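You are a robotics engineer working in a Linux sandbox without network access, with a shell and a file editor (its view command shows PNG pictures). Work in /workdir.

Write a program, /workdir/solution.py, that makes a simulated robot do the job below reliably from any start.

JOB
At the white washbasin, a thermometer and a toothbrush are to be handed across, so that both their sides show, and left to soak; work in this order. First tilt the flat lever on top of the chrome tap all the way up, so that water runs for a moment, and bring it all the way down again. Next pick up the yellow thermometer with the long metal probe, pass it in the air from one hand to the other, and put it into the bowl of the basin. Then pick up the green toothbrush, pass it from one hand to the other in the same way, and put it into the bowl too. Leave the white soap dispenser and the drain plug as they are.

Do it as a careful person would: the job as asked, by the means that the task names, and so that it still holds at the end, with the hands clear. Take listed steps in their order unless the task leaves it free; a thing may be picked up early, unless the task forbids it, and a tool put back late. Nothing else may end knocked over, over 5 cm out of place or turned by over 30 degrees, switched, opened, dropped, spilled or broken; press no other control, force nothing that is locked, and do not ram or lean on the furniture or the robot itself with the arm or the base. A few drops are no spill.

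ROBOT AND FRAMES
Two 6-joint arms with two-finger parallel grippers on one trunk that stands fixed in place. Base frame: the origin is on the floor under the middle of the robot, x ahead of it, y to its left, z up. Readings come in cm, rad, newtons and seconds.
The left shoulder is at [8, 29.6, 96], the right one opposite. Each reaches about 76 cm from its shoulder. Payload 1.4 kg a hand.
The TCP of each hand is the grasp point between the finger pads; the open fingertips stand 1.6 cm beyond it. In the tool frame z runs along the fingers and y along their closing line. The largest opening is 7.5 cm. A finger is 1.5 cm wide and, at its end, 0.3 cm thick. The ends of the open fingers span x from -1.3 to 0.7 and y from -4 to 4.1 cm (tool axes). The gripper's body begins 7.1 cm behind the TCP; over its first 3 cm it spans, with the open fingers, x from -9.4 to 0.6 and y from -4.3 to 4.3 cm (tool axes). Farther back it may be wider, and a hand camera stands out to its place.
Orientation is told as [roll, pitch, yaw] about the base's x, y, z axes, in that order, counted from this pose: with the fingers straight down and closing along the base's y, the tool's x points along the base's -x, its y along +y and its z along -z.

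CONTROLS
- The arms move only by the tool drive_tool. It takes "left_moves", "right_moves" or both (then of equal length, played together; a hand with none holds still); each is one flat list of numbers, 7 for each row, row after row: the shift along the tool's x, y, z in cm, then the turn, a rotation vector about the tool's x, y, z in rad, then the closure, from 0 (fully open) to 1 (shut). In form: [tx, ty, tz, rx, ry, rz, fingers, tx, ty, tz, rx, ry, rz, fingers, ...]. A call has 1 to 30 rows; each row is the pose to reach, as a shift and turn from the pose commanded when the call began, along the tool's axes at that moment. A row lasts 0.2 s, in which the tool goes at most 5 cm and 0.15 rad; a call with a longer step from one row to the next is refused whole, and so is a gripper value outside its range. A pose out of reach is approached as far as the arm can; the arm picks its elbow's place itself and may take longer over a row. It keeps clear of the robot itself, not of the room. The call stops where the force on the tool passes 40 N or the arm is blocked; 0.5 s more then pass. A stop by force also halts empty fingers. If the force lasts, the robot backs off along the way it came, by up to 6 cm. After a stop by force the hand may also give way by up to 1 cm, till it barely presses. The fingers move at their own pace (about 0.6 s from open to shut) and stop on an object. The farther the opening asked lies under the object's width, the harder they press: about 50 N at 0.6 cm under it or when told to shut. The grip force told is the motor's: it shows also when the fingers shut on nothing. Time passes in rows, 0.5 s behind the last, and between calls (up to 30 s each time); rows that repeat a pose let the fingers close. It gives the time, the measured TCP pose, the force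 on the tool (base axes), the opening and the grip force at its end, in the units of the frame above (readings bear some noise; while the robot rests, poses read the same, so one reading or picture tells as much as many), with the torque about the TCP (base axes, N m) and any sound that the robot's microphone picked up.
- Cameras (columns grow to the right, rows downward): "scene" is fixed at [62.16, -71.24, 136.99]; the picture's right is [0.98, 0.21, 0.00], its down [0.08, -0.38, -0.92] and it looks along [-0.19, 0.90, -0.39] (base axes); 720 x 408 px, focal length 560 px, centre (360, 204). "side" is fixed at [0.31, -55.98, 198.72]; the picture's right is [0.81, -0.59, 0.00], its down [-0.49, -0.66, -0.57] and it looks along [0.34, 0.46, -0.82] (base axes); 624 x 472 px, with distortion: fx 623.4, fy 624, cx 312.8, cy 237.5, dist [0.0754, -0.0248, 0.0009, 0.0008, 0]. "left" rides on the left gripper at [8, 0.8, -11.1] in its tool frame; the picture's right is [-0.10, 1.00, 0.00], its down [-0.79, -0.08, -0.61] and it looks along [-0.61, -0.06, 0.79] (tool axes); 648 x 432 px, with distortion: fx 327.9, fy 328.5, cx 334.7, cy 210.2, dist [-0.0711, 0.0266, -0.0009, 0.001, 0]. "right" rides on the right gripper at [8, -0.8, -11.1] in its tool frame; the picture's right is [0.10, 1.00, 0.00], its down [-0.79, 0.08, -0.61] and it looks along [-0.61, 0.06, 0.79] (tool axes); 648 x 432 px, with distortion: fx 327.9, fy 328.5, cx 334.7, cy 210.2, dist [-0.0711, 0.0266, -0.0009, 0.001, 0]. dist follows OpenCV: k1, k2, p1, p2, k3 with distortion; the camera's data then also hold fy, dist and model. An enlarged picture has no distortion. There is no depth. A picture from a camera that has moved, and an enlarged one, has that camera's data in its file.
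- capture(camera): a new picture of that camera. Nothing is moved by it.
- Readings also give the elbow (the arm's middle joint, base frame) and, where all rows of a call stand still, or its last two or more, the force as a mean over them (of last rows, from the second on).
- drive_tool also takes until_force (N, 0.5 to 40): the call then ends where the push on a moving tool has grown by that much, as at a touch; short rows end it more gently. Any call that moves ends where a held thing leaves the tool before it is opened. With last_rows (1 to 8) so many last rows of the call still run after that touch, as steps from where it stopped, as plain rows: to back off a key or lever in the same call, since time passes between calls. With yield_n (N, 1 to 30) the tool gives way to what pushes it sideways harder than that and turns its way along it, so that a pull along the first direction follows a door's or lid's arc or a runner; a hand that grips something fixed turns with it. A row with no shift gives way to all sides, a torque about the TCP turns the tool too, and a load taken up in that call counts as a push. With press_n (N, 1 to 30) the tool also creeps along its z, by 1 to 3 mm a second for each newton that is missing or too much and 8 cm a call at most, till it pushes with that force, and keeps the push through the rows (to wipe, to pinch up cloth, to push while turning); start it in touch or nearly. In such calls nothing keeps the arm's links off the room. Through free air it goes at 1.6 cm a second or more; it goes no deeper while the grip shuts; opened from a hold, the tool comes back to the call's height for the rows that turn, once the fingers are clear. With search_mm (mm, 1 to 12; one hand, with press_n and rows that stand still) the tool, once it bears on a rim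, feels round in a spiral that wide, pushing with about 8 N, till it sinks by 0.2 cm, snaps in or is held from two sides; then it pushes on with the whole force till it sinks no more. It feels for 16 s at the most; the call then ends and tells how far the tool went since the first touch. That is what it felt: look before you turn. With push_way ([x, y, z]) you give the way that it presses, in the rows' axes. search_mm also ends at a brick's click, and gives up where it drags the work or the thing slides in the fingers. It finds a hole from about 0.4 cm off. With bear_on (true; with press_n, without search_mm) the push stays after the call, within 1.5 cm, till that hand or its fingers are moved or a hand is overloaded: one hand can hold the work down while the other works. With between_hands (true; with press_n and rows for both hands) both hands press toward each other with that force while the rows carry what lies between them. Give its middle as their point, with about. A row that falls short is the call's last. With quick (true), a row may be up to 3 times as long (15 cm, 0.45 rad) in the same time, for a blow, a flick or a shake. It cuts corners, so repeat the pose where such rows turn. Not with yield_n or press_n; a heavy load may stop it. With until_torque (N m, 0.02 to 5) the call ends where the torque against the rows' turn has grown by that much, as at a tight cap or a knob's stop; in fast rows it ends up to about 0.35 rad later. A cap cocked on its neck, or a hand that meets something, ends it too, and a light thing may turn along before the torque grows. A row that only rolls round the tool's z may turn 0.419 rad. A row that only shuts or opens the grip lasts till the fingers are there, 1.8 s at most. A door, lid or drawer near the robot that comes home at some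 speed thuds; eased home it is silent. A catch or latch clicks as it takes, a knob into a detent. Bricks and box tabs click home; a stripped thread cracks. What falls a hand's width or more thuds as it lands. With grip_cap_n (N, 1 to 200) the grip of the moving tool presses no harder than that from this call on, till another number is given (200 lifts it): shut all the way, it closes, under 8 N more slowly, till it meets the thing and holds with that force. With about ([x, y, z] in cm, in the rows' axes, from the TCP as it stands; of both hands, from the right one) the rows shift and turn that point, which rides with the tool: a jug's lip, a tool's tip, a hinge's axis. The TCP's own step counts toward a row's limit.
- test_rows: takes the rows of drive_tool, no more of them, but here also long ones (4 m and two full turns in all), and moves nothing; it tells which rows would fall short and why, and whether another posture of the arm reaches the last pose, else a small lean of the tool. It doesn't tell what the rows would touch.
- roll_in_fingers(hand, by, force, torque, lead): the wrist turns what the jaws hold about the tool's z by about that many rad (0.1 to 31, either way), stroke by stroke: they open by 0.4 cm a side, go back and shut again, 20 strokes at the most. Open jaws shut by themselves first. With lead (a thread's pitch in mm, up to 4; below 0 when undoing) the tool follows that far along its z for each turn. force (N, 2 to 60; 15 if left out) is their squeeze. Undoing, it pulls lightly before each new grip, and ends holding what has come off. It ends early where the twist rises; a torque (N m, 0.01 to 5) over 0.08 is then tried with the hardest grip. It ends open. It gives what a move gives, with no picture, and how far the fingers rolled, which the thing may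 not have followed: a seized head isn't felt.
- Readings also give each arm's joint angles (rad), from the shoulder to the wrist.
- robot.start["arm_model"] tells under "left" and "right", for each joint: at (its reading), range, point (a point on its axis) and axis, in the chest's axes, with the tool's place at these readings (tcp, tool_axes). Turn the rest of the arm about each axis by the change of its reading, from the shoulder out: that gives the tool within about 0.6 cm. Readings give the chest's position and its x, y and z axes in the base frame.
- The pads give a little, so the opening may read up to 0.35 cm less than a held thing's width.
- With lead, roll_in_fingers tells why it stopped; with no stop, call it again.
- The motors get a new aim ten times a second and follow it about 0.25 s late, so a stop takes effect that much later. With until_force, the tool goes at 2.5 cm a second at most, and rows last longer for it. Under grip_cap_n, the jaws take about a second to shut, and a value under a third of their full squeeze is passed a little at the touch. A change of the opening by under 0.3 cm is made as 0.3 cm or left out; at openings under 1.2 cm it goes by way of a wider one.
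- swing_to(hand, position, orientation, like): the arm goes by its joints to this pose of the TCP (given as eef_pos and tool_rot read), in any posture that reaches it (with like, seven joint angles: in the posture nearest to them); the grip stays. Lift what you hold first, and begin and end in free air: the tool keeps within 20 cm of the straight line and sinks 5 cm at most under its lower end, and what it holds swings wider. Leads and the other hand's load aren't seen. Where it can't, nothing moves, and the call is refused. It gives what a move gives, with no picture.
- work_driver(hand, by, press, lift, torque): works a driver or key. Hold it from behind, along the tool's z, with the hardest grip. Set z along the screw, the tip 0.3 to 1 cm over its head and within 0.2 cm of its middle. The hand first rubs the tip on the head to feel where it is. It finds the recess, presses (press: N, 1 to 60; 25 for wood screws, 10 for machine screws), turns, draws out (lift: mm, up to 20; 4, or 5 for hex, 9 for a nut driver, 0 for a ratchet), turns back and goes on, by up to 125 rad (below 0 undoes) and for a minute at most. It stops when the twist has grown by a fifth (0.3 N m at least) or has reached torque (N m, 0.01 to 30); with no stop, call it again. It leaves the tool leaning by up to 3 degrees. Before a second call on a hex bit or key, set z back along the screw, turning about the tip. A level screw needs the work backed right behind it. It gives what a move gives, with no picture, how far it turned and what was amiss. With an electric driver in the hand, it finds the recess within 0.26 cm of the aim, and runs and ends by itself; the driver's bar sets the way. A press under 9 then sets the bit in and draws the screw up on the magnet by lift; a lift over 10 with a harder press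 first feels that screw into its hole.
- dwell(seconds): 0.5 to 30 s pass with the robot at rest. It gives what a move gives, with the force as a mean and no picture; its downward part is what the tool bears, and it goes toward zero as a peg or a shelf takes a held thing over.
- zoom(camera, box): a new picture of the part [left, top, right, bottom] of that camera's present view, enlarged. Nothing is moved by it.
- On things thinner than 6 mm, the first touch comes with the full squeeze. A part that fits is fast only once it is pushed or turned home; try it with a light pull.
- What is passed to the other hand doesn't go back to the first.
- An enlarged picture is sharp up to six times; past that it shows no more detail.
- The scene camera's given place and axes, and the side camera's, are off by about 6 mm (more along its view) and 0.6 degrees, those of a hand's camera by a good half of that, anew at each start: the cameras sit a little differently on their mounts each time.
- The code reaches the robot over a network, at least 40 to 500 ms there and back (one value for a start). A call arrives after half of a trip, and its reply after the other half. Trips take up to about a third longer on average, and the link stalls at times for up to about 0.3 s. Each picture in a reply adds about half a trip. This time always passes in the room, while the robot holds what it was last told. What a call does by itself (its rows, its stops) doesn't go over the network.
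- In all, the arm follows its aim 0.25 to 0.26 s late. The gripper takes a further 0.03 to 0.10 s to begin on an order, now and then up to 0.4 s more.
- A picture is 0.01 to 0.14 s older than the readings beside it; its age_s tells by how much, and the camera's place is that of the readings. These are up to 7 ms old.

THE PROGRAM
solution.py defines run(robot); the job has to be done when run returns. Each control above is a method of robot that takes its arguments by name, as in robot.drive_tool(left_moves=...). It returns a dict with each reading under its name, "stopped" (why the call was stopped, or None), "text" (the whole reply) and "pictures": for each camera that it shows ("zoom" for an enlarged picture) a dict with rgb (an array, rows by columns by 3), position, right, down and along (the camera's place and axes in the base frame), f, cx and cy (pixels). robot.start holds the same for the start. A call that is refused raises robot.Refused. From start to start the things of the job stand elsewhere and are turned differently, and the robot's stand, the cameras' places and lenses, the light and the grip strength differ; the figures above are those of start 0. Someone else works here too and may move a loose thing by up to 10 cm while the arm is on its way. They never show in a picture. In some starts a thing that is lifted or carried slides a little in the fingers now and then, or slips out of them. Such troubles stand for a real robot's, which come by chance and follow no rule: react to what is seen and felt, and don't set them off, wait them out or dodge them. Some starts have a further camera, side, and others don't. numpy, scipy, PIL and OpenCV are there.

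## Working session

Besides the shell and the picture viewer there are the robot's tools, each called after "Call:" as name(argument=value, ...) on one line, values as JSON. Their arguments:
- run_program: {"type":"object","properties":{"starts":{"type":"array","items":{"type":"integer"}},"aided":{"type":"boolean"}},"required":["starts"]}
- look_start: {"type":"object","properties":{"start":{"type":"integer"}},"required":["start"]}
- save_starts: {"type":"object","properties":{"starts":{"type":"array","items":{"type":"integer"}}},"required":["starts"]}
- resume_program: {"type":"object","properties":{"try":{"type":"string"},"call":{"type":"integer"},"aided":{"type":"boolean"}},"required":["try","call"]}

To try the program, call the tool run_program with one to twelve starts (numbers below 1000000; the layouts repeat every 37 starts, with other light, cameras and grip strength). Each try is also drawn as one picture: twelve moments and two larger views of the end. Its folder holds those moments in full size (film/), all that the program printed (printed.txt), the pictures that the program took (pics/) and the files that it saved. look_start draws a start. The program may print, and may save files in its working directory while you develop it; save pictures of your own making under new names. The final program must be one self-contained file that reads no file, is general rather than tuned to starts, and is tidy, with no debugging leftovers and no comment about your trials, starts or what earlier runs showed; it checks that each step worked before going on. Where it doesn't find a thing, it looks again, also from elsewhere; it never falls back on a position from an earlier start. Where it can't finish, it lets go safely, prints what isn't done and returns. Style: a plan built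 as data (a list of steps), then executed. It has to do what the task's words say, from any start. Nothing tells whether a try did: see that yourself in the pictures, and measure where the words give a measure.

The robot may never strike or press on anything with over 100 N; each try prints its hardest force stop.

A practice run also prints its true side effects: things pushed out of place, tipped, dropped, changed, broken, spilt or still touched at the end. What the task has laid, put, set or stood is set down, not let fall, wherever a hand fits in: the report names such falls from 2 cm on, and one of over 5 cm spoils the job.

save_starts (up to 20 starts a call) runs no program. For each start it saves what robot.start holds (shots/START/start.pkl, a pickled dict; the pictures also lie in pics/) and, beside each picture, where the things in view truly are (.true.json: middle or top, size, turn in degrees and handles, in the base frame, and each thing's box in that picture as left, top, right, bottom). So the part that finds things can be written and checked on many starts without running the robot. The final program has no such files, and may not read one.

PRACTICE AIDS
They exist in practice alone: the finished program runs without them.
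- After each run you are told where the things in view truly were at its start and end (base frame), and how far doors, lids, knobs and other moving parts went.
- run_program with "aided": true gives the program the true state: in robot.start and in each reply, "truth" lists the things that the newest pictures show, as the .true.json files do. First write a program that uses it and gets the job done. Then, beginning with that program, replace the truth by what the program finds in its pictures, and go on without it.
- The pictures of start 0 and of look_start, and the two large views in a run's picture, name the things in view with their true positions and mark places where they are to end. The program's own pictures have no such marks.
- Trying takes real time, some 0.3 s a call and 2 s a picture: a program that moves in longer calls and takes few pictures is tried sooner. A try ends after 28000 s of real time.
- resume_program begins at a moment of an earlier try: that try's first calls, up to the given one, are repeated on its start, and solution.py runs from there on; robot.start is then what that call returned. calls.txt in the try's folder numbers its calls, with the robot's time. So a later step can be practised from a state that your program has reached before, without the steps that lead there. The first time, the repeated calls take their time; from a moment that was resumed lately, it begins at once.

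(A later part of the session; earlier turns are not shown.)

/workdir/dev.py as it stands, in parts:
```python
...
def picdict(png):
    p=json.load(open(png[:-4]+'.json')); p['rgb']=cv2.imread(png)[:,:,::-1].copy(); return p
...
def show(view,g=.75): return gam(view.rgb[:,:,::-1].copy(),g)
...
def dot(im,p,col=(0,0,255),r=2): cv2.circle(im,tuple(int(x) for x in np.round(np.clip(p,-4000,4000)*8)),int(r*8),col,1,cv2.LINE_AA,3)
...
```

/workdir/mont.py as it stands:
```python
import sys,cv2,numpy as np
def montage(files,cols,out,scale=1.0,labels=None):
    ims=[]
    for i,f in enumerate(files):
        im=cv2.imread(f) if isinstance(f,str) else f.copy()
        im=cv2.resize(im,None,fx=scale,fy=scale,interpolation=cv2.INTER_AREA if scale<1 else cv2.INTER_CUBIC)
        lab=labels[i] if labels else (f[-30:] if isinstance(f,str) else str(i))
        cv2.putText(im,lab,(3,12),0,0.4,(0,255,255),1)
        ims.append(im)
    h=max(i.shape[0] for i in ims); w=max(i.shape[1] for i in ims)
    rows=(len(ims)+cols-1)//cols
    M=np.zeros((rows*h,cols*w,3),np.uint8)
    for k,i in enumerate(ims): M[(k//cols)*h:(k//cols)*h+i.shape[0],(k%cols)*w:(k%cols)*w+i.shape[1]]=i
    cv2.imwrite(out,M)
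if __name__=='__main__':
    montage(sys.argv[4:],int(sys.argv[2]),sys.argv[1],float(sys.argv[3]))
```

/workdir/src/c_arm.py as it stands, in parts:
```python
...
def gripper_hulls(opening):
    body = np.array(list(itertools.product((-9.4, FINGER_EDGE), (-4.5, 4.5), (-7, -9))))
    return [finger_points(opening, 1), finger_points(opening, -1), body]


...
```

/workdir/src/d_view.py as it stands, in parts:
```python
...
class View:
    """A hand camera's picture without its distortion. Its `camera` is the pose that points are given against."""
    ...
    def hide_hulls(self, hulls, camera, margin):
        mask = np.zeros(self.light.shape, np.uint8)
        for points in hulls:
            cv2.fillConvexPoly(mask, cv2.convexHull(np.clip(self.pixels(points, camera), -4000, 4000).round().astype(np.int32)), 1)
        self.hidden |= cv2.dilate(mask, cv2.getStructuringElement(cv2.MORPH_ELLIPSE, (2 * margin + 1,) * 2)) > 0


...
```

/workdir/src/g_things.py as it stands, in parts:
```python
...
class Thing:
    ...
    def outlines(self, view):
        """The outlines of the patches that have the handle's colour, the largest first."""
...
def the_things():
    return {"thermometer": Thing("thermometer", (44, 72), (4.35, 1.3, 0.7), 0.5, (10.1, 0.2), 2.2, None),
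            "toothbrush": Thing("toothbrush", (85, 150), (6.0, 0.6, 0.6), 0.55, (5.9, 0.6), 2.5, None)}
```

```bash
cd /workdir && cat src/g_things.py src/h_tap.py x2.py t21.py
```

```text
# ---------------------------------------------------------------- the things

class Thing:
    """A coloured handle with a thin tail. Its frame lies in the handle's middle, with x towards the tail."""

    def __init__(self, name, hues, half, rounding, tail, reach, bed):
        self.name, self.hues, self.half, self.rounding = name, hues, np.array(half), rounding
        self.tail, self.reach, self.bed = tail, reach, bed
        self.pose, self.holder, self.grip = None, None, None

    def balls(self, frame):
        length, width, height = self.half
        sides = [rod([height - length, y, 0], [length - height, y, 0], height, 9) for y in {height - width, width - height}]
        return carry_balls(frame, np.concatenate([*sides, rod([length, 0, 0], [length + self.tail[0], 0, 0], self.tail[1], 9)]))

    def outlines(self, view):
        """The outlines of the patches that have the handle's colour, the largest first."""
        colours = blur(view.rgb.astype(np.float32), 1.0)
        plain = colours[~view.hidden]
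        plain = plain[np.ptp(plain, axis=1) < 0.2 * plain.max(1)]
        colours /= np.median(plain, axis=0) if len(plain) > 1000 else colours.mean()
        hue, saturation, value = cv2.split(cv2.cvtColor(colours, cv2.COLOR_RGB2HSV))
        mask = (hue > self.hues[0]) & (hue < self.hues[1]) & (saturation > 0.3) & (value > 0.2)
        mask = cv2.morphologyEx(mask.astype(np.uint8), cv2.MORPH_OPEN, np.ones((3, 3), np.uint8))
        outlines = sorted(cv2.findContours(mask, cv2.RETR_EXTERNAL, cv2.CHAIN_APPROX_NONE)[0], key=cv2.contourArea, reverse=True)
        return [outline[:, 0].astype(float) for outline in outlines[:8] if cv2.contourArea(outline) > 40]

    def grazing(self, frame, view, pixels):
        """By how much the rays through these pixels pass outside the handle (below 0: through it)."""
        camera = inv(frame) @ view.camera
        rays, eye = view.rays(pixels) @ camera[:3, :3].T, camera[:3, 3]
        nearest = -(rays[:, 1:] @ eye[1:]) / np.maximum((rays[:, 1:] ** 2).sum(1), 1e-3)
        points = eye + rays[:, None] * (nearest[:, None] + np.linspace(-2.5, 2.5, 41))[..., None]
        return box_distance(points, self.rounding - self.half, self.half - self.rounding).min(1) - self.rounding

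    def fit(self, guess, slack, sights):
        """The pose near a guess at which the handle has these outlines, and the share of them that it explains.

        The slack is how far the guess may be off along and about its axes. Sights are pairs of a view and outline pixels.
        """
        def gaps(six):
            return np.concatenate([self.grazing(guess @ twist(six), view, pixels) for view, pixels in sights])

        def misses(six, scale):
            gap = gaps(six) / scale
            soft = np.where(gap < 0, -np.sqrt(np.log1p(gap ** 2)), np.sqrt(4 * np.log1p(gap ** 2 / 4)))
            return np.r_[soft * np.sqrt(40 * len(sights) / len(soft)), six / slack]

        six = np.zeros(6)
        for scale in (0.5, 0.2, 0.08):
            six = least_squares(misses, six, args=(scale,), x_scale=slack, diff_step=1e-3, max_nfev=15).x
        return guess @ twist(six), np.mean(np.abs(gaps(six)) < 0.17)

    def near(self, view, frame, outlines, within):
        """The free-standing outline pixels of those patches that lie about the handle at this pose."""
        close = [outline for outline in outlines if np.median(self.grazing(frame, view, outline)) < within]
        pixels = np.concatenate(close) if close else np.zeros((0, 2))
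        pixels = pixels[view.shows(pixels)]
        return pixels[::1 + len(pixels) // 160]

    def tail_signs(self, view, frame):
        """How plainly edges run on from each end of the handle (the frame's +x end, then its -x end); nan where it is hidden."""
        signs = []
        for way in (1, -1):
            steps = np.outer(way * (self.half[0] + np.linspace(0.8, self.tail[0] - 0.5, 30)), X)
            run = complex(*np.diff(view.pixels(carry(frame, steps[[0, 3]])), axis=0)[0])
            along = blur((view.edges * -np.conj(run / abs(run)) ** 2).real.astype(np.float32), 0.7)
            pixels = np.array([view.pixels(carry(frame, steps + np.outer(y + lean * np.linspace(0, 1, 30), Y)))
                               for y in np.linspace(-1, 1, 9) * (self.tail[1] + 0.15) for lean in (-0.3, 0, 0.3)])
            shown = view.shows(pixels).all(0)
            signs.append(sample(along, pixels)[:, shown].mean(1).max() if shown.sum() > 6 else np.nan)
        return signs

    def lying(self, view):
        """The thing's pose, if this view shows it lying on the basin or in the bowl, and how sure its tail's side is."""
        outlines = self.outlines(view)
        for outline in outlines:
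            points = on_basin(view, outline, self.half[2])
            if np.isnan(points).mean() > 0.3:
                continue
            points = points[~np.isnan(points[:, 0])]
            middle = points.mean(0)
            way = np.linalg.svd((points - middle) * [1, 1, 0], full_matrices=False)[2][0]
            frame = self.resting(middle, way)
            for within in (0.6, 0.3):
                flat = surface_height(self.balls(frame)[:, :3]).min() > DECK - 0.5
                slack = np.array([4, 2, 0.15, 3 * DEG, 1 * DEG, 0.5] if flat else [4, 2, 0.6, 15 * DEG, 8 * DEG, 0.5])
                pixels = self.near(view, frame, outlines, within)
                if len(pixels) < 20:
                    break
                frame, explained = self.fit(self.resting(frame[:3, 3], frame[:3, 0]), slack, [(view, pixels)])
            else:
                spanned = np.ptp(carry(inv(frame), view.on_level(pixels, frame[2, 3]))[:, 0]) / (2 * self.half[0])
                if explained > 0.55 and spanned > 0.45:
                    ahead, behind = np.nan_to_num(self.tail_signs(view, frame), nan=0.3)
                    view.fit = explained, spanned, ahead, behind, pixels
                    return frame @ twist(np.pi * np.eye(6)[5] * (behind > ahead)), abs(ahead - behind), spanned
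        return None

    def resting(self, middle, way):
        """The pose of the handle when it lies on the basin at this place and along this way."""
        ends = middle + np.outer([-1, 1], unit(way * [1, 1, 0])) * self.half[0]
        ends[:, 2] = np.maximum(surface_height(ends), surface_height(middle) - 0.5 * (surface_height(middle) < DECK - 1)) + self.half[2]
        across = unit(np.cross(Z, ends[1] - ends[0]))
        return pose(ends.mean(0), axes_from(np.cross(ends[1] - ends[0], across), ends[1] - ends[0]))


def on_basin(view, pixels, lift):
    """Where the rays through these pixels come within the lift of the basin's surface; nan where they miss the basin."""
    tracks = np.stack([view.on_level(pixels, height + lift) for height in np.linspace(DECK, DECK - BOWL_DEPTH, 60)], 1)
    first = np.argmax(tracks[..., 2] - lift < surface_height(tracks) + 0.1, axis=1)
    points = tracks[np.arange(len(tracks)), first]
    points[((tracks[:, 0, :2] < RIM_LOW - 1) | (tracks[:, 0, :2] > RIM_HIGH + 1)).any(1)] = np.nan
    return points


def the_things():
    return {"thermometer": Thing("thermometer", (44, 72), (4.35, 1.3, 0.7), 0.5, (10.1, 0.2), 2.2, None),
            "toothbrush": Thing("toothbrush", (85, 150), (6.0, 0.6, 0.6), 0.55, (5.9, 0.6), 2.5, None)}


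# ---------------------------------------------------------------- the tap

FORK_OPENING = 2.4
FORK_AXES = axes_from([np.cos(15 * DEG), 0, -np.sin(15 * DEG)], -Y)


def facing_wall(place, pitch, turn=0.0):
    """A pose with the camera on the near side, the fingers pitched from straight down towards the wall."""
    return pose(place, rot(turn * DEG * Z) @ axes_from([np.sin(pitch * DEG), 0, -np.cos(pitch * DEG)], -X))


def find_basin(cell):
    hand = cell.right
    hand.slide(shifted(hand.tool(), 8 * Z), step=3)
    for place, pitch, turn in (([-33, 0, 106], 38, 0), ([-30, 7, 104], 25, -10), ([-36, -4, 107], 45, 15), ([-38, 6, 106], 40, -20)):
        if hand.travel(facing_wall(place, pitch, turn)):
            hand.look()
        if cell.bearings.found:
            return
    raise Stuck("the basin wasn't found")


def fork_pose(angle, way=0):
    """Where the fingers, one over the lever's end and one under it, hold it at this angle when pushing up (1) or down (-1)."""
    return pose(LEVER_PIVOT + rot(angle * Y) @ (LEVER_TIP - LEVER_PIVOT + 0.7 * X + 0.7 * way * Z), FORK_AXES)


def lever_angle(hand, way):
    """The lever's angle, as the finger that pushes it tells."""
    tool = hand.tool()
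    pad = carry(tool, np.outer(np.linspace(-4, FINGER_TIP, 29), Z) - way * np.sign(tool[2, 1]) * hand.width / 2 * Y) - LEVER_PIVOT
    radii = np.hypot(pad[:, 0], pad[:, 2])
    angles = np.arctan2(pad[:, 2], -pad[:, 0]) - np.arcsin((LEVER_TIP[2] - LEVER_PIVOT[2] - 0.3 * way) / radii)
    on_lever = radii <= max(np.linalg.norm(LEVER_TIP - LEVER_PIVOT), radii.min())
    return way * (way * angles[on_lever]).max()


def swing_lever(hand, way):
    """Push the lever up (1) or down (-1), harder each time, till it stands at its stop and gives no more."""
    end = LEVER_TRAVEL if way > 0 else 0.0
    angle = lever_angle(hand, way)
    for force in (2.5, 4, 5.5, 7, 8.5, 8.5, 8.5):
        aim = angle + np.clip(end - angle, -(10 - force) * 4 * DEG, (10 - force) * 4 * DEG)
        stopped = hand.slide(fork_pose(aim, way), step=0.6, push=way * force * rot(aim * Y) @ Z)
        before, angle = angle, lever_angle(hand, way)
        if way * (angle - end) > 9 * DEG:
            break
        if way * (angle - end) > -3 * DEG and (abs(angle - before) < 1.3 * DEG or stopped):
            return True
    return False
def run(robot):
    try: go(robot)
    finally: save()
def go(robot):
    c=Cell(robot); h=c.right; find_basin(c)
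    now=lambda:TRUTH['basin tap lever']['now']
    dbg(h.travel(shifted(fork_pose(0),-7*FORK_AXES[:,2]),FORK_OPENING)); h.look()
    h.settle(shifted(fork_pose(0),-3.5*FORK_AXES[:,2]))
    h.slide(fork_pose(0)); dbg(h.tool()[:3,3]-fork_pose(0)[:3,3],bforce(h))
    sl=h.slide
    def slide(goal,**k):
        st=sl(goal,**k); c.call('capture',camera='right'); w=np.sign(k['push'][2])
        dbg('push',k['push'],'est',round(lever_angle(h,w or 1)/DEG,1),'true',now(),TRUTH['basin tap collar']['now'],'F',bforce(h),'p',h.tool()[:3,3],'rot',rotvec(h.tool()[:3,:3]@FORK_AXES.T)/DEG,st); return st
    h.slide=slide
    dbg(swing_lever(h,1)); dbg(swing_lever(h,-1))
    h.slide(fork_pose(0),push=np.zeros(3)); h.slide=sl
    h.slide(shifted(fork_pose(0),-8*FORK_AXES[:,2])); h.look(); dbg(now(),h.tool()[:3,3]-shifted(fork_pose(0),-8*FORK_AXES[:,2])[:3,3])
    # probe the bowl
    dbg(h.travel(facing_wall([-24,2,94],15),0.)); h.look()
    first=lib_first=TRUTH['basin tap collar']['centre'][0]<68
    pts=[(-20,4),(-20,8),(-20,12),(-20,15),(-20,18),(-20,21),(-20,23.5),(-24,2),(-27,2),(-29.5,2),(-32,2),(-34,2),(-27,10),(-27,16),(-30,16),(-30,20)] if first else [(-13,6),(-11,6),(-9,6),(-7.5,6),(-13,13),(-10,13),(-13,18),(-20,-8),(-20,-12),(-20,-15),(-20,-18),(-20,-21),(-27,-10),(-24,-2),(-27,-16)]
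    for u,v in pts:
        z=float(surface_height(np.array([u,v,0.])))
        R=facing_wall([0,0,0],8 if u<-15 else 22)[:3,:3]
        def at(z): return pose(np.array([u,v,z])-1.6*R[:,2],R)
        if h.solve(at(z)) is None or h.solve(at(min(z+5,89))) is None: dbg('unreachable',u,v); continue
        h.slide(shifted(h.tool(),max(0,89-h.tool()[2,3])*Z),step=3,push=np.zeros(3)); h.slide(at(min(z+5,89)),step=3); h.look(); h.settle(at(min(z+4,88)))
        for k in range(6):
            zz=carry(h.tool(),[0,0,1.6])[2]-2.0; h.slide(at(zz),step=.7); tip=carry(h.tool(),[0,0,1.6])
            if tip[2]-zz>.9: break
        dbg('PROBE',u,v,'tip',tip,'guess',round(z,1),'F',bforce(h))
    h.slide(shifted(h.tool(),6*Z),step=3,push=np.zeros(3))
from dev import *
import sys
class Fake:
    def __init__(s,run):
        L=pickle.load(open(run+'/log.pkl','rb')); s.start=L[0][1]
        for h in('left','right'): s.start['pictures'][h]=picdict(f'{run}/pics/000_{h}.png')
    def capture(s,camera): return dict(pictures={camera:picdict(s.png)})
if not os.path.exists('views.pkl'):
  V=[]
  for s in(1,5,12,18,23,30):
    run=f'runs/005_start{s}'; rb=Fake(run); c=Cell(rb)
    for k,(png,h,_,r,tr) in enumerate(lib.runpics(run)):
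        if k==5 or k>10: continue
        H=getattr(c,h); H.read(r); rb.png=png; v=H.look()
        if k in(1,6,7,8,9,10): V.append((s,k,png,v.camera,H.width,H.errors()[3]))
  pickle.dump(V,open('views.pkl','wb'))
ims=[]; E={}
for s,k,png,cam,w,mount in pickle.load(open('views.pkl','rb')):
    v=View(picdict(png)); v.camera=cam; v.hide_hulls(gripper_hulls(w),mount,7); v.edges=edge_field(v); B=inv(truebasin(s)); T=lib.truth(s); im=show(v); line=f'{s} {k}'
    for n,t in the_things().items():
        tt=T['bath thermometer' if n[1]=='h' else 'toothbrush']; c=carry(B,tt['centre']); a=B[:3,:3]@rot(tt['yaw']*DEG*Z)@X; t0=time.time(); r=t.lying(v)
        if r is None: line+=' | none'+' '*52; continue
        f=r[0]; sg=np.sign(f[:3,0]@a); d=f[:3,3]-c; b=np.cross(Z,a); e=np.r_[d@a*sg,d@b,d[2],np.arcsin(f[:3,0]@b*sg)/DEG]
        line+=f' | {sg:+.0f} '+' '.join(f'{x:5.2f}' for x in e)+' ; '+' '.join(f'{x:4.2f}' for x in v.fit[:4])+f' {time.time()-t0:.1f}s'
        for p in v.fit[4][::3]: dot(im,p,(0,0,255),.5)
        poly(im,v.pixels(carry(f,[[-t.half[0],0,0],[t.half[0]+t.tail[0],0,0]])),(255,0,0))
    print(line); ims.append(im[:300])
montage(ims[:18],3,'v/a.png',.9); montage(ims[18:],3,'v/b.png',.9)
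```

```bash
cd /workdir && time python3 t21.py; cat lib.py | head -70; python3 - <<'E'
import json
t=json.load(open('shots/0/pics/000_scene.true.json')) if False else None
import glob
f=glob.glob('shots/0/**/*.true.json',recursive=True); print(f)
d=json.load(open(f[0])); print(json.dumps(d)[:3000])
E
```

```text
1 1 | none                                                     | none                                                    
1 6 | +1 -6.15 -0.27  0.09  0.42 ; 0.60 1.24 0.05 0.30 0.2s | none                                                    
1 7 | +1 -6.07 -0.20 -0.07  0.53 ; 0.61 1.17 0.25 0.81 0.2s | +1 -3.75  0.24 -0.35 -1.39 ; 0.56 1.07 0.11 0.83 0.3s
1 8 | +1 -5.93 -0.21 -0.07  0.69 ; 0.63 1.24 0.30 0.59 0.2s | none                                                    
1 9 | +1 -5.88 -0.10 -0.13  0.23 ; 0.63 1.18 0.24 0.88 0.3s | -1  3.25  0.33 -0.34 -1.50 ; 0.59 1.09 0.30 0.30 0.3s
1 10 | none                                                     | none                                                    
5 1 | none                                                     | none                                                    
5 6 | none                                                     | none                                                    
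5 7 | +1 -4.72  0.13 -0.25  0.17 ; 1.00 1.09 0.44 0.04 0.3s | +1 -3.55  0.08 -0.37 -0.27 ; 0.57 1.03 0.14 0.87 0.3s
5 8 | +1 -4.77  0.09 -0.26  0.21 ; 1.00 1.12 0.50 0.08 0.3s | none                                                    
5 9 | none                                                     | -1  3.24  0.25 -0.31 -0.21 ; 0.58 1.08 0.30 0.30 0.4s
5 10 | +1 -5.04  0.26 -0.13 -0.18 ; 1.00 1.03 0.63 0.30 0.3s | +1 -3.30  0.09 -0.35 -1.14 ; 0.55 1.12 0.21 0.92 0.4s
12 1 | none                                                     | none                                                    
12 6 | none                                                     | none                                                    
12 7 | +1 -4.50 -0.08 -0.29 -0.79 ; 0.96 1.08 0.54 -0.04 0.3s | none                                                    
12 8 | +1 -4.34 -0.12 -0.32 -0.94 ; 0.99 1.14 0.55 0.05 0.3s | none                                                    
12 9 | none                                                     | none                                                    
12 10 | +1 -4.66  0.15 -0.20 -0.03 ; 1.00 1.14 0.48 0.30 0.3s | none                                                    
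18 1 | none                                                     | none                                                    
18 6 | none                                                     | +1 -2.18  0.29 -0.28  0.06 ; 0.55 1.08 0.17 0.16 0.3s
18 7 | none                                                     | +1 -2.74  0.39 -0.35  0.62 ; 0.55 1.05 0.46 0.05 0.3s
18 8 | +1 -5.65 -0.29 -0.14  0.92 ; 0.56 1.22 0.61 0.84 0.2s | +1 -2.72 -0.06 -0.34 -1.66 ; 0.69 1.08 0.30 -0.02 0.4s
18 9 | +1 -5.74 -0.18 -0.28  0.12 ; 0.91 1.17 0.46 0.89 0.3s | none                                                    
18 10 | none                                                     | +1 -2.65  0.25 -0.33  0.55 ; 0.59 1.11 0.52 0.02 0.4s
23 1 | +1 -5.39  0.52 -0.10  0.28 ; 0.57 1.00 -0.11 0.86 0.4s | +1 -2.55  0.17 -0.23  0.52 ; 0.55 1.03 0.39 0.06 0.3s
23 6 | +1 -4.75  0.26 -0.07  0.63 ; 0.64 1.14 0.66 0.30 0.3s | none                                                    
23 7 | +1 -4.72  0.29 -0.34  0.64 ; 1.00 1.07 0.78 0.30 0.4s | -1  4.15 -0.19 -0.29  2.90 ; 0.74 0.72 0.30 0.30 0.3s
23 8 | +1 -5.08  0.06 -0.16  0.54 ; 1.00 1.10 0.61 0.30 0.3s | none                                                    
23 9 | none                                                     | none                                                    
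23 10 | none                                                     | none                                                    
30 1 | none                                                     | none                                                    
30 6 | +1 -4.78 -0.34  0.08 -1.15 ; 0.96 0.56 0.00 0.74 0.1s | +1 -2.71  0.27 -0.30  1.31 ; 0.57 1.08 0.42 -0.09 0.3s
30 7 | +1 -5.21 -0.16 -0.06  1.95 ; 0.56 1.08 -0.02 0.91 0.3s | none                                                    
30 8 | +1 -5.19 -0.23 -0.07  2.15 ; 0.56 1.12 -0.17 0.90 0.3s | +1  1.16 -0.06 -2.79  0.94 ; 1.00 0.61 0.89 0.30 0.3s
30 9 | +1 -9.51 -0.18 -0.08  1.41 ; 0.58 0.65 -0.15 0.30 0.4s | none                                                    
30 10 | +1 -5.12 -0.19 -0.08  0.57 ; 0.59 1.04 0.09 0.30 0.3s | none                                                    
import json,pickle,numpy as np,cv2
from scipy.spatial.transform import Rotation as Rot
R0=np.diag([-1.,1,-1])
def rpy2R(r): return Rot.from_euler('xyz',r).as_matrix()@R0
def R2rpy(R): return Rot.from_matrix(R@R0).as_euler('xyz')
def rv(v): return Rot.from_rotvec(v).as_matrix()
def unit(v): v=np.asarray(v,float); return v/np.linalg.norm(v)
class Cam:
    def __init__(s,p):
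        s.p=np.array(p['position'],float); R=np.array([p['right'],p['down'],p['along']],float).T
        U,_,V=np.linalg.svd(R); s.R=U@V
        s.K=np.array([[p['f'],0,p['cx']],[0,p.get('fy',p['f']),p['cy']],[0,0,1.]]); s.d=np.array(p.get('dist',np.zeros(5)),float); s.rgb=p.get('rgb')
    def proj(s,P):
        X=(np.atleast_2d(P)-s.p)@s.R
        x=X[:,:2]/np.maximum(X[:,2:],1e-3); r2=np.minimum((x**2).sum(1),2.0); k1,k2,p1,p2,k3=s.d
        f=1+k1*r2+k2*r2**2+k3*r2**3
        xd=np.c_[x[:,0]*f+2*p1*x[:,0]*x[:,1]+p2*(r2+2*x[:,0]**2),x[:,1]*f+p1*(r2+2*x[:,1]**2)+2*p2*x[:,0]*x[:,1]]
        return xd*[s.K[0,0],s.K[1,1]]+s.K[:2,2]
    def ray(s,uv):
        x=cv2.undistortPoints(np.asarray(uv,float).reshape(-1,1,2),s.K,s.d).reshape(-1,2)
        d=np.c_[x,np.ones(len(x))]@s.R.T
        return d/np.linalg.norm(d,axis=1)[:,None]
    def onz(s,uv,z):
        d=s.ray(uv); return s.p+d*((z-s.p[2])/d[:,2])[:,None]
def loadpic(png):
    p=json.load(open(png[:-4]+'.json')); p['rgb']=cv2.imread(png)[:,:,::-1].copy(); return Cam(p)
def truth(s):
    T={}
    for c in ['scene','left','right','side']:
        for t in json.load(open(f'/workdir/shots/{s%37}/pics/000_{c}.true.json'))['things']: T[t['name']]=t
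    return T
class Frame:
    def __init__(s,o,yaw): s.o=np.array([o[0],o[1],0.]); s.R=rv([0,0,yaw]); s.yaw=yaw
    def w(s,p): return np.asarray(p,float)@s.R.T+s.o
    def l(s,p): return (np.asarray(p,float)-s.o)@s.R
def tapframe(s):
    T=truth(s); return Frame(T['basin tap collar']['centre'],np.radians(T['washbasin']['yaw']))
class Arm:
    def __init__(s,m,chest=(0,0,96)):
        s.ix=[0,1,3,4,5,6]; s.at=np.array(m['at'])[s.ix]; s.rng=np.array(m['range'])[s.ix]
        s.pt=np.array(m['point'])[s.ix]+chest; s.ax=np.array([unit(m['axis'][i]) for i in s.ix]); s.tcp=np.array(m['tcp'])+chest
        U,_,V=np.linalg.svd(np.array(m['tool_axes']).T); s.R=U@V
    def fk(s,q,full=False):
        R=np.eye(3); t=np.zeros(3); P=[];A=[];F=[]
        for i in range(6):
            P.append(R@s.pt[i]+t); A.append(R@s.ax[i])
            r=cv2.Rodrigues(s.ax[i]*(q[i]-s.at[i]))[0]; t=t+R@(s.pt[i]-r@s.pt[i]); R=R@r; F.append((R,t))
        if full: return R@s.tcp+t,R@s.R,np.array(P),np.array(A),F
        return R@s.tcp+t,R@s.R
    def ik(s,p,R,q=None,it=60):
        q=s.at.copy() if q is None else np.array(q,float)
        for _ in range(it):
            c,Rc,P,A,_F=s.fk(q,True); e=np.r_[p-c,20*cv2.Rodrigues(R@Rc.T)[0].ravel()]
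            if np.linalg.norm(e)<0.01: break
            J=np.r_[np.cross(A,c-P).T,20*A.T]; dq=np.linalg.solve(J.T@J+1.0*np.eye(6),J.T@e); dq*=min(1,0.4/np.abs(dq).max())
            q=np.clip(q+dq,s.rng[:,0],s.rng[:,1])
        return q,np.linalg.norm(e)
def arms(s=0):
    d=pickle.load(open(f'/workdir/shots/{s}/start.pkl','rb'))
    return {h:Arm(d['arm_model'][h],d['chest position']) for h in('left','right')}
def tool(z,x):
    z=unit(z); x=unit(np.asarray(x,float)-z*(z@np.asarray(x,float))); return np.c_[x,np.cross(z,x),z]
def line(im,cam,P,col=(0,255,0),sc=1,n=12):
    P=np.array(P,float)
    for a,b in zip(P[:-1],P[1:]):
        Q=a+(b-a)*np.linspace(0,1,n)[:,None]; ok=((Q-cam.p)@cam.R[:,2])>1
        uv=((cam.proj(Q)+0.5)*sc-0.5)[ok]
        if len(uv)>1: cv2.polylines(im,[np.round(np.clip(uv,-5000,5000)*8).astype(np.int32)],False,col,1,cv2.LINE_AA,3)
def gam(im,g=0.6): return (255*(im/255.)**g).astype(np.uint8)
def triang(rays):
['shots/0/pics/000_side.true.json', 'shots/0/pics/000_scene.true.json', 'shots/0/pics/000_right.true.json', 'shots/0/pics/000_left.true.json']
{"time_s": 0.0, "things": [{"name": "basin tap lever", "centre": [68.9, -1.8, 100.6], "handles": [[65.3, -5.4, 101.0]], "moves": "turns", "axis": [-0.71, 0.71, 0.0], "pivot": [71.0, 0.3, 100.0], "now": -0.0, "shut_open": [0.0, 28.0], "box": [418, 155, 440, 194]}, {"name": "bath thermometer", "centre": [59.5, 14.1, 86.3], "size": [18.8, 2.6, 1.4], "yaw": 120.0, "tilt": 2, "foot_top_z": [85.5, 87.1], "box": [306, 174, 381, 204]}, {"name": "washbasin", "centre": [58.8, -12.4, 79.8], "size": [44.3, 59.5, 12.0], "yaw": 45.0, "tilt": 0, "foot_top_z": [73.8, 85.8], "box": [258, 173, 572, 397]}, {"name": "toothbrush", "centre": [43.9, 8.5, 86.6], "size": [17.9, 1.2, 1.7], "yaw": -138.0, "tilt": 0, "foot_top_z":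 [85.7, 87.5], "box": [291, 202, 313, 271]}, {"name": "toilet roll", "centre": [42.4, 24.7, 67.7], "size": [10.8, 10.8, 9.6], "yaw": 45.0, "tilt": 0, "foot_top_z": [62.9, 72.5], "box": [239, 211, 283, 265]}, {"name": "flush plate small button", "centre": [35.3, 40.1, 103.8], "moves": "slides", "axis": [0.71, 0.71, 0.0], "now": -0.0, "shut_open": [0.0, 0.3]}, {"name": "washstand upper drawer", "centre": [50.3, -20.8, 67.9], "handles": [[43.6, -27.2, 79.0]], "moves": "slides", "axis": [-0.71, -0.71, 0.0], "now": 0.0, "shut_open": [0.0, 26.0], "box": [263, 353, 558, 424]}, {"name": "pop-up plug", "centre": [59.0, -14.5, 77.7], "handles": [[59.0, -14.5, 77.7]], "moves": "slides", "axis": [0.0, 0.0, -1.0], "now": 0.0, "shut_open": [0.0, 1.4], "box": [404, 281, 426, 295]}, {"name": "bath thermometer button", "centre": [63.4, 7.1, 87.3], "moves": "slides", "axis": [-0.02, -0.02, -1.0], "now": -0.0, "shut_open": [0.0, 0.3], "box": [373, 193, 377, 198]}, {"name": "flush plate large button", "centre": [28.5, 47.0, 103.8], "moves": "slides", "axis": [0.71, 0.71, 0.0], "now": -0.0, "shut_open": [0.0, 0.3]}, {"name": "basin tap collar", "centre": [70.1, -0.6, 98.9], "moves": "turns", "axis": [0.0, 0.0, 1.0], "pivot": [70.1, -0.6, 98.0], "now": -0.0, "shut_open": [-45.0, 45.0], "box": [417, 165, 438, 178]}]}
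real	0m23.433s
user	0m23.101s
sys	0m0.539s
```

View /workdir/v/a.png

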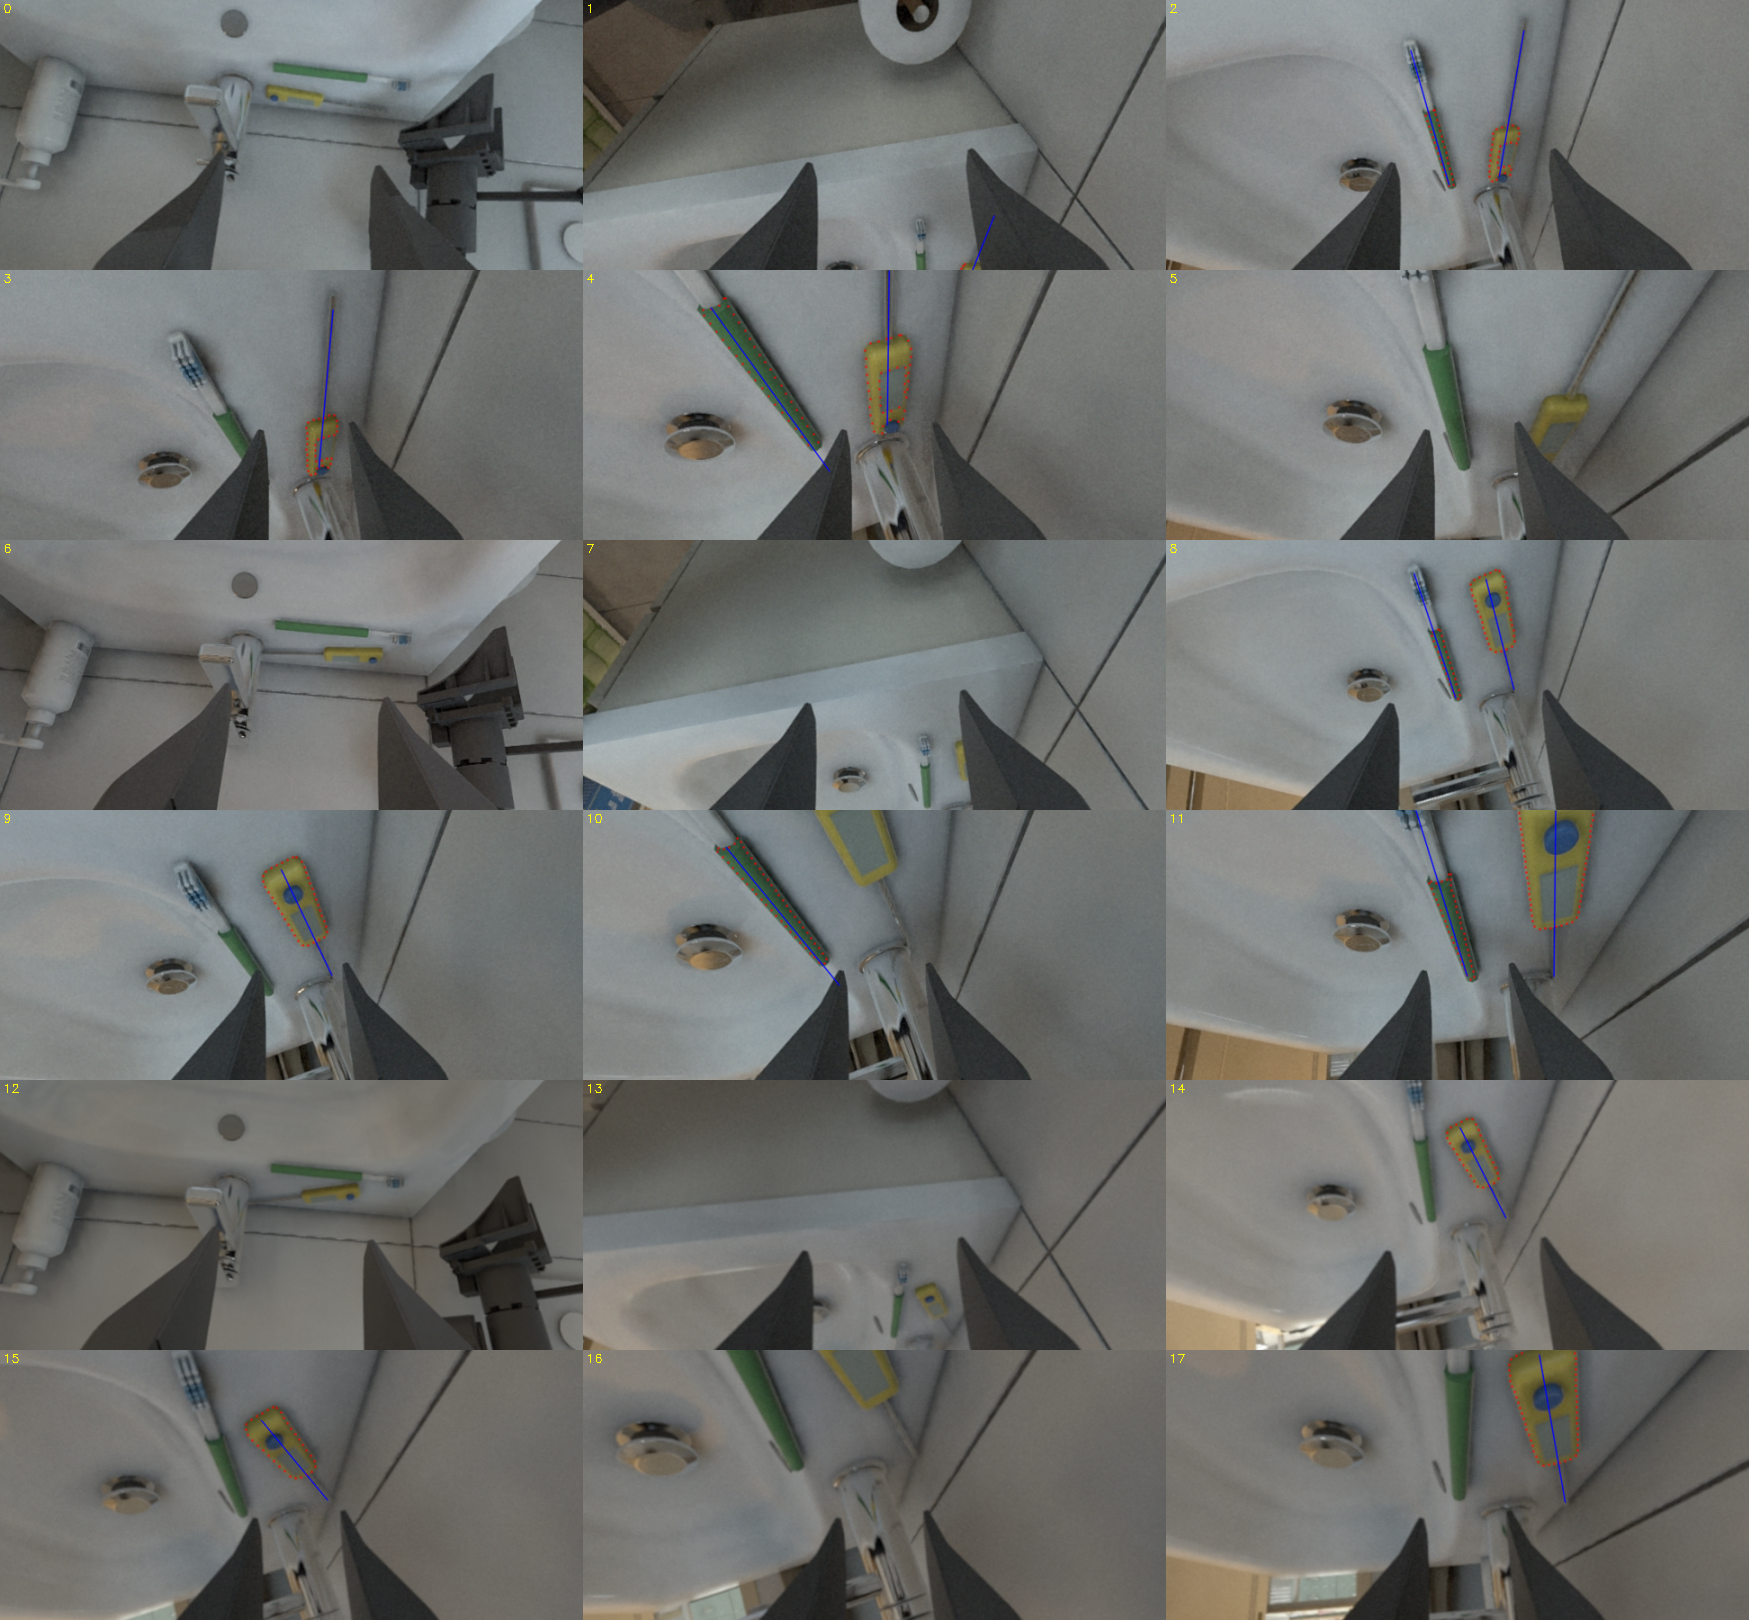

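```bash
cd /workdir && cat > t22.py <<'E'
from dev import *
ims=[]
for s,k,png,cam,w,mount in pickle.load(open('views.pkl','rb')):
    if (s,k) not in [(1,9),(12,9),(12,10),(18,10),(23,10),(30,8),(30,10),(5,10)]: continue
    v=View(picdict(png)); v.camera=cam; v.hide_hulls(gripper_hulls(w),mount,7); im=show(v)
    im=cv2.resize(im[:300,60:460],None,fx=2,fy=2,interpolation=cv2.INTER_CUBIC)
    for n,t in the_things().items():
        for o in t.outlines(v):
            for p in o[::3]: dot(im,(p-[60,0])*2+.5,(0,0,255),.5)
    ims.append(im)
montage(ims[:6],2,'v/a.png',1)
E
python3 t22.py
```

```text
(no output)
```

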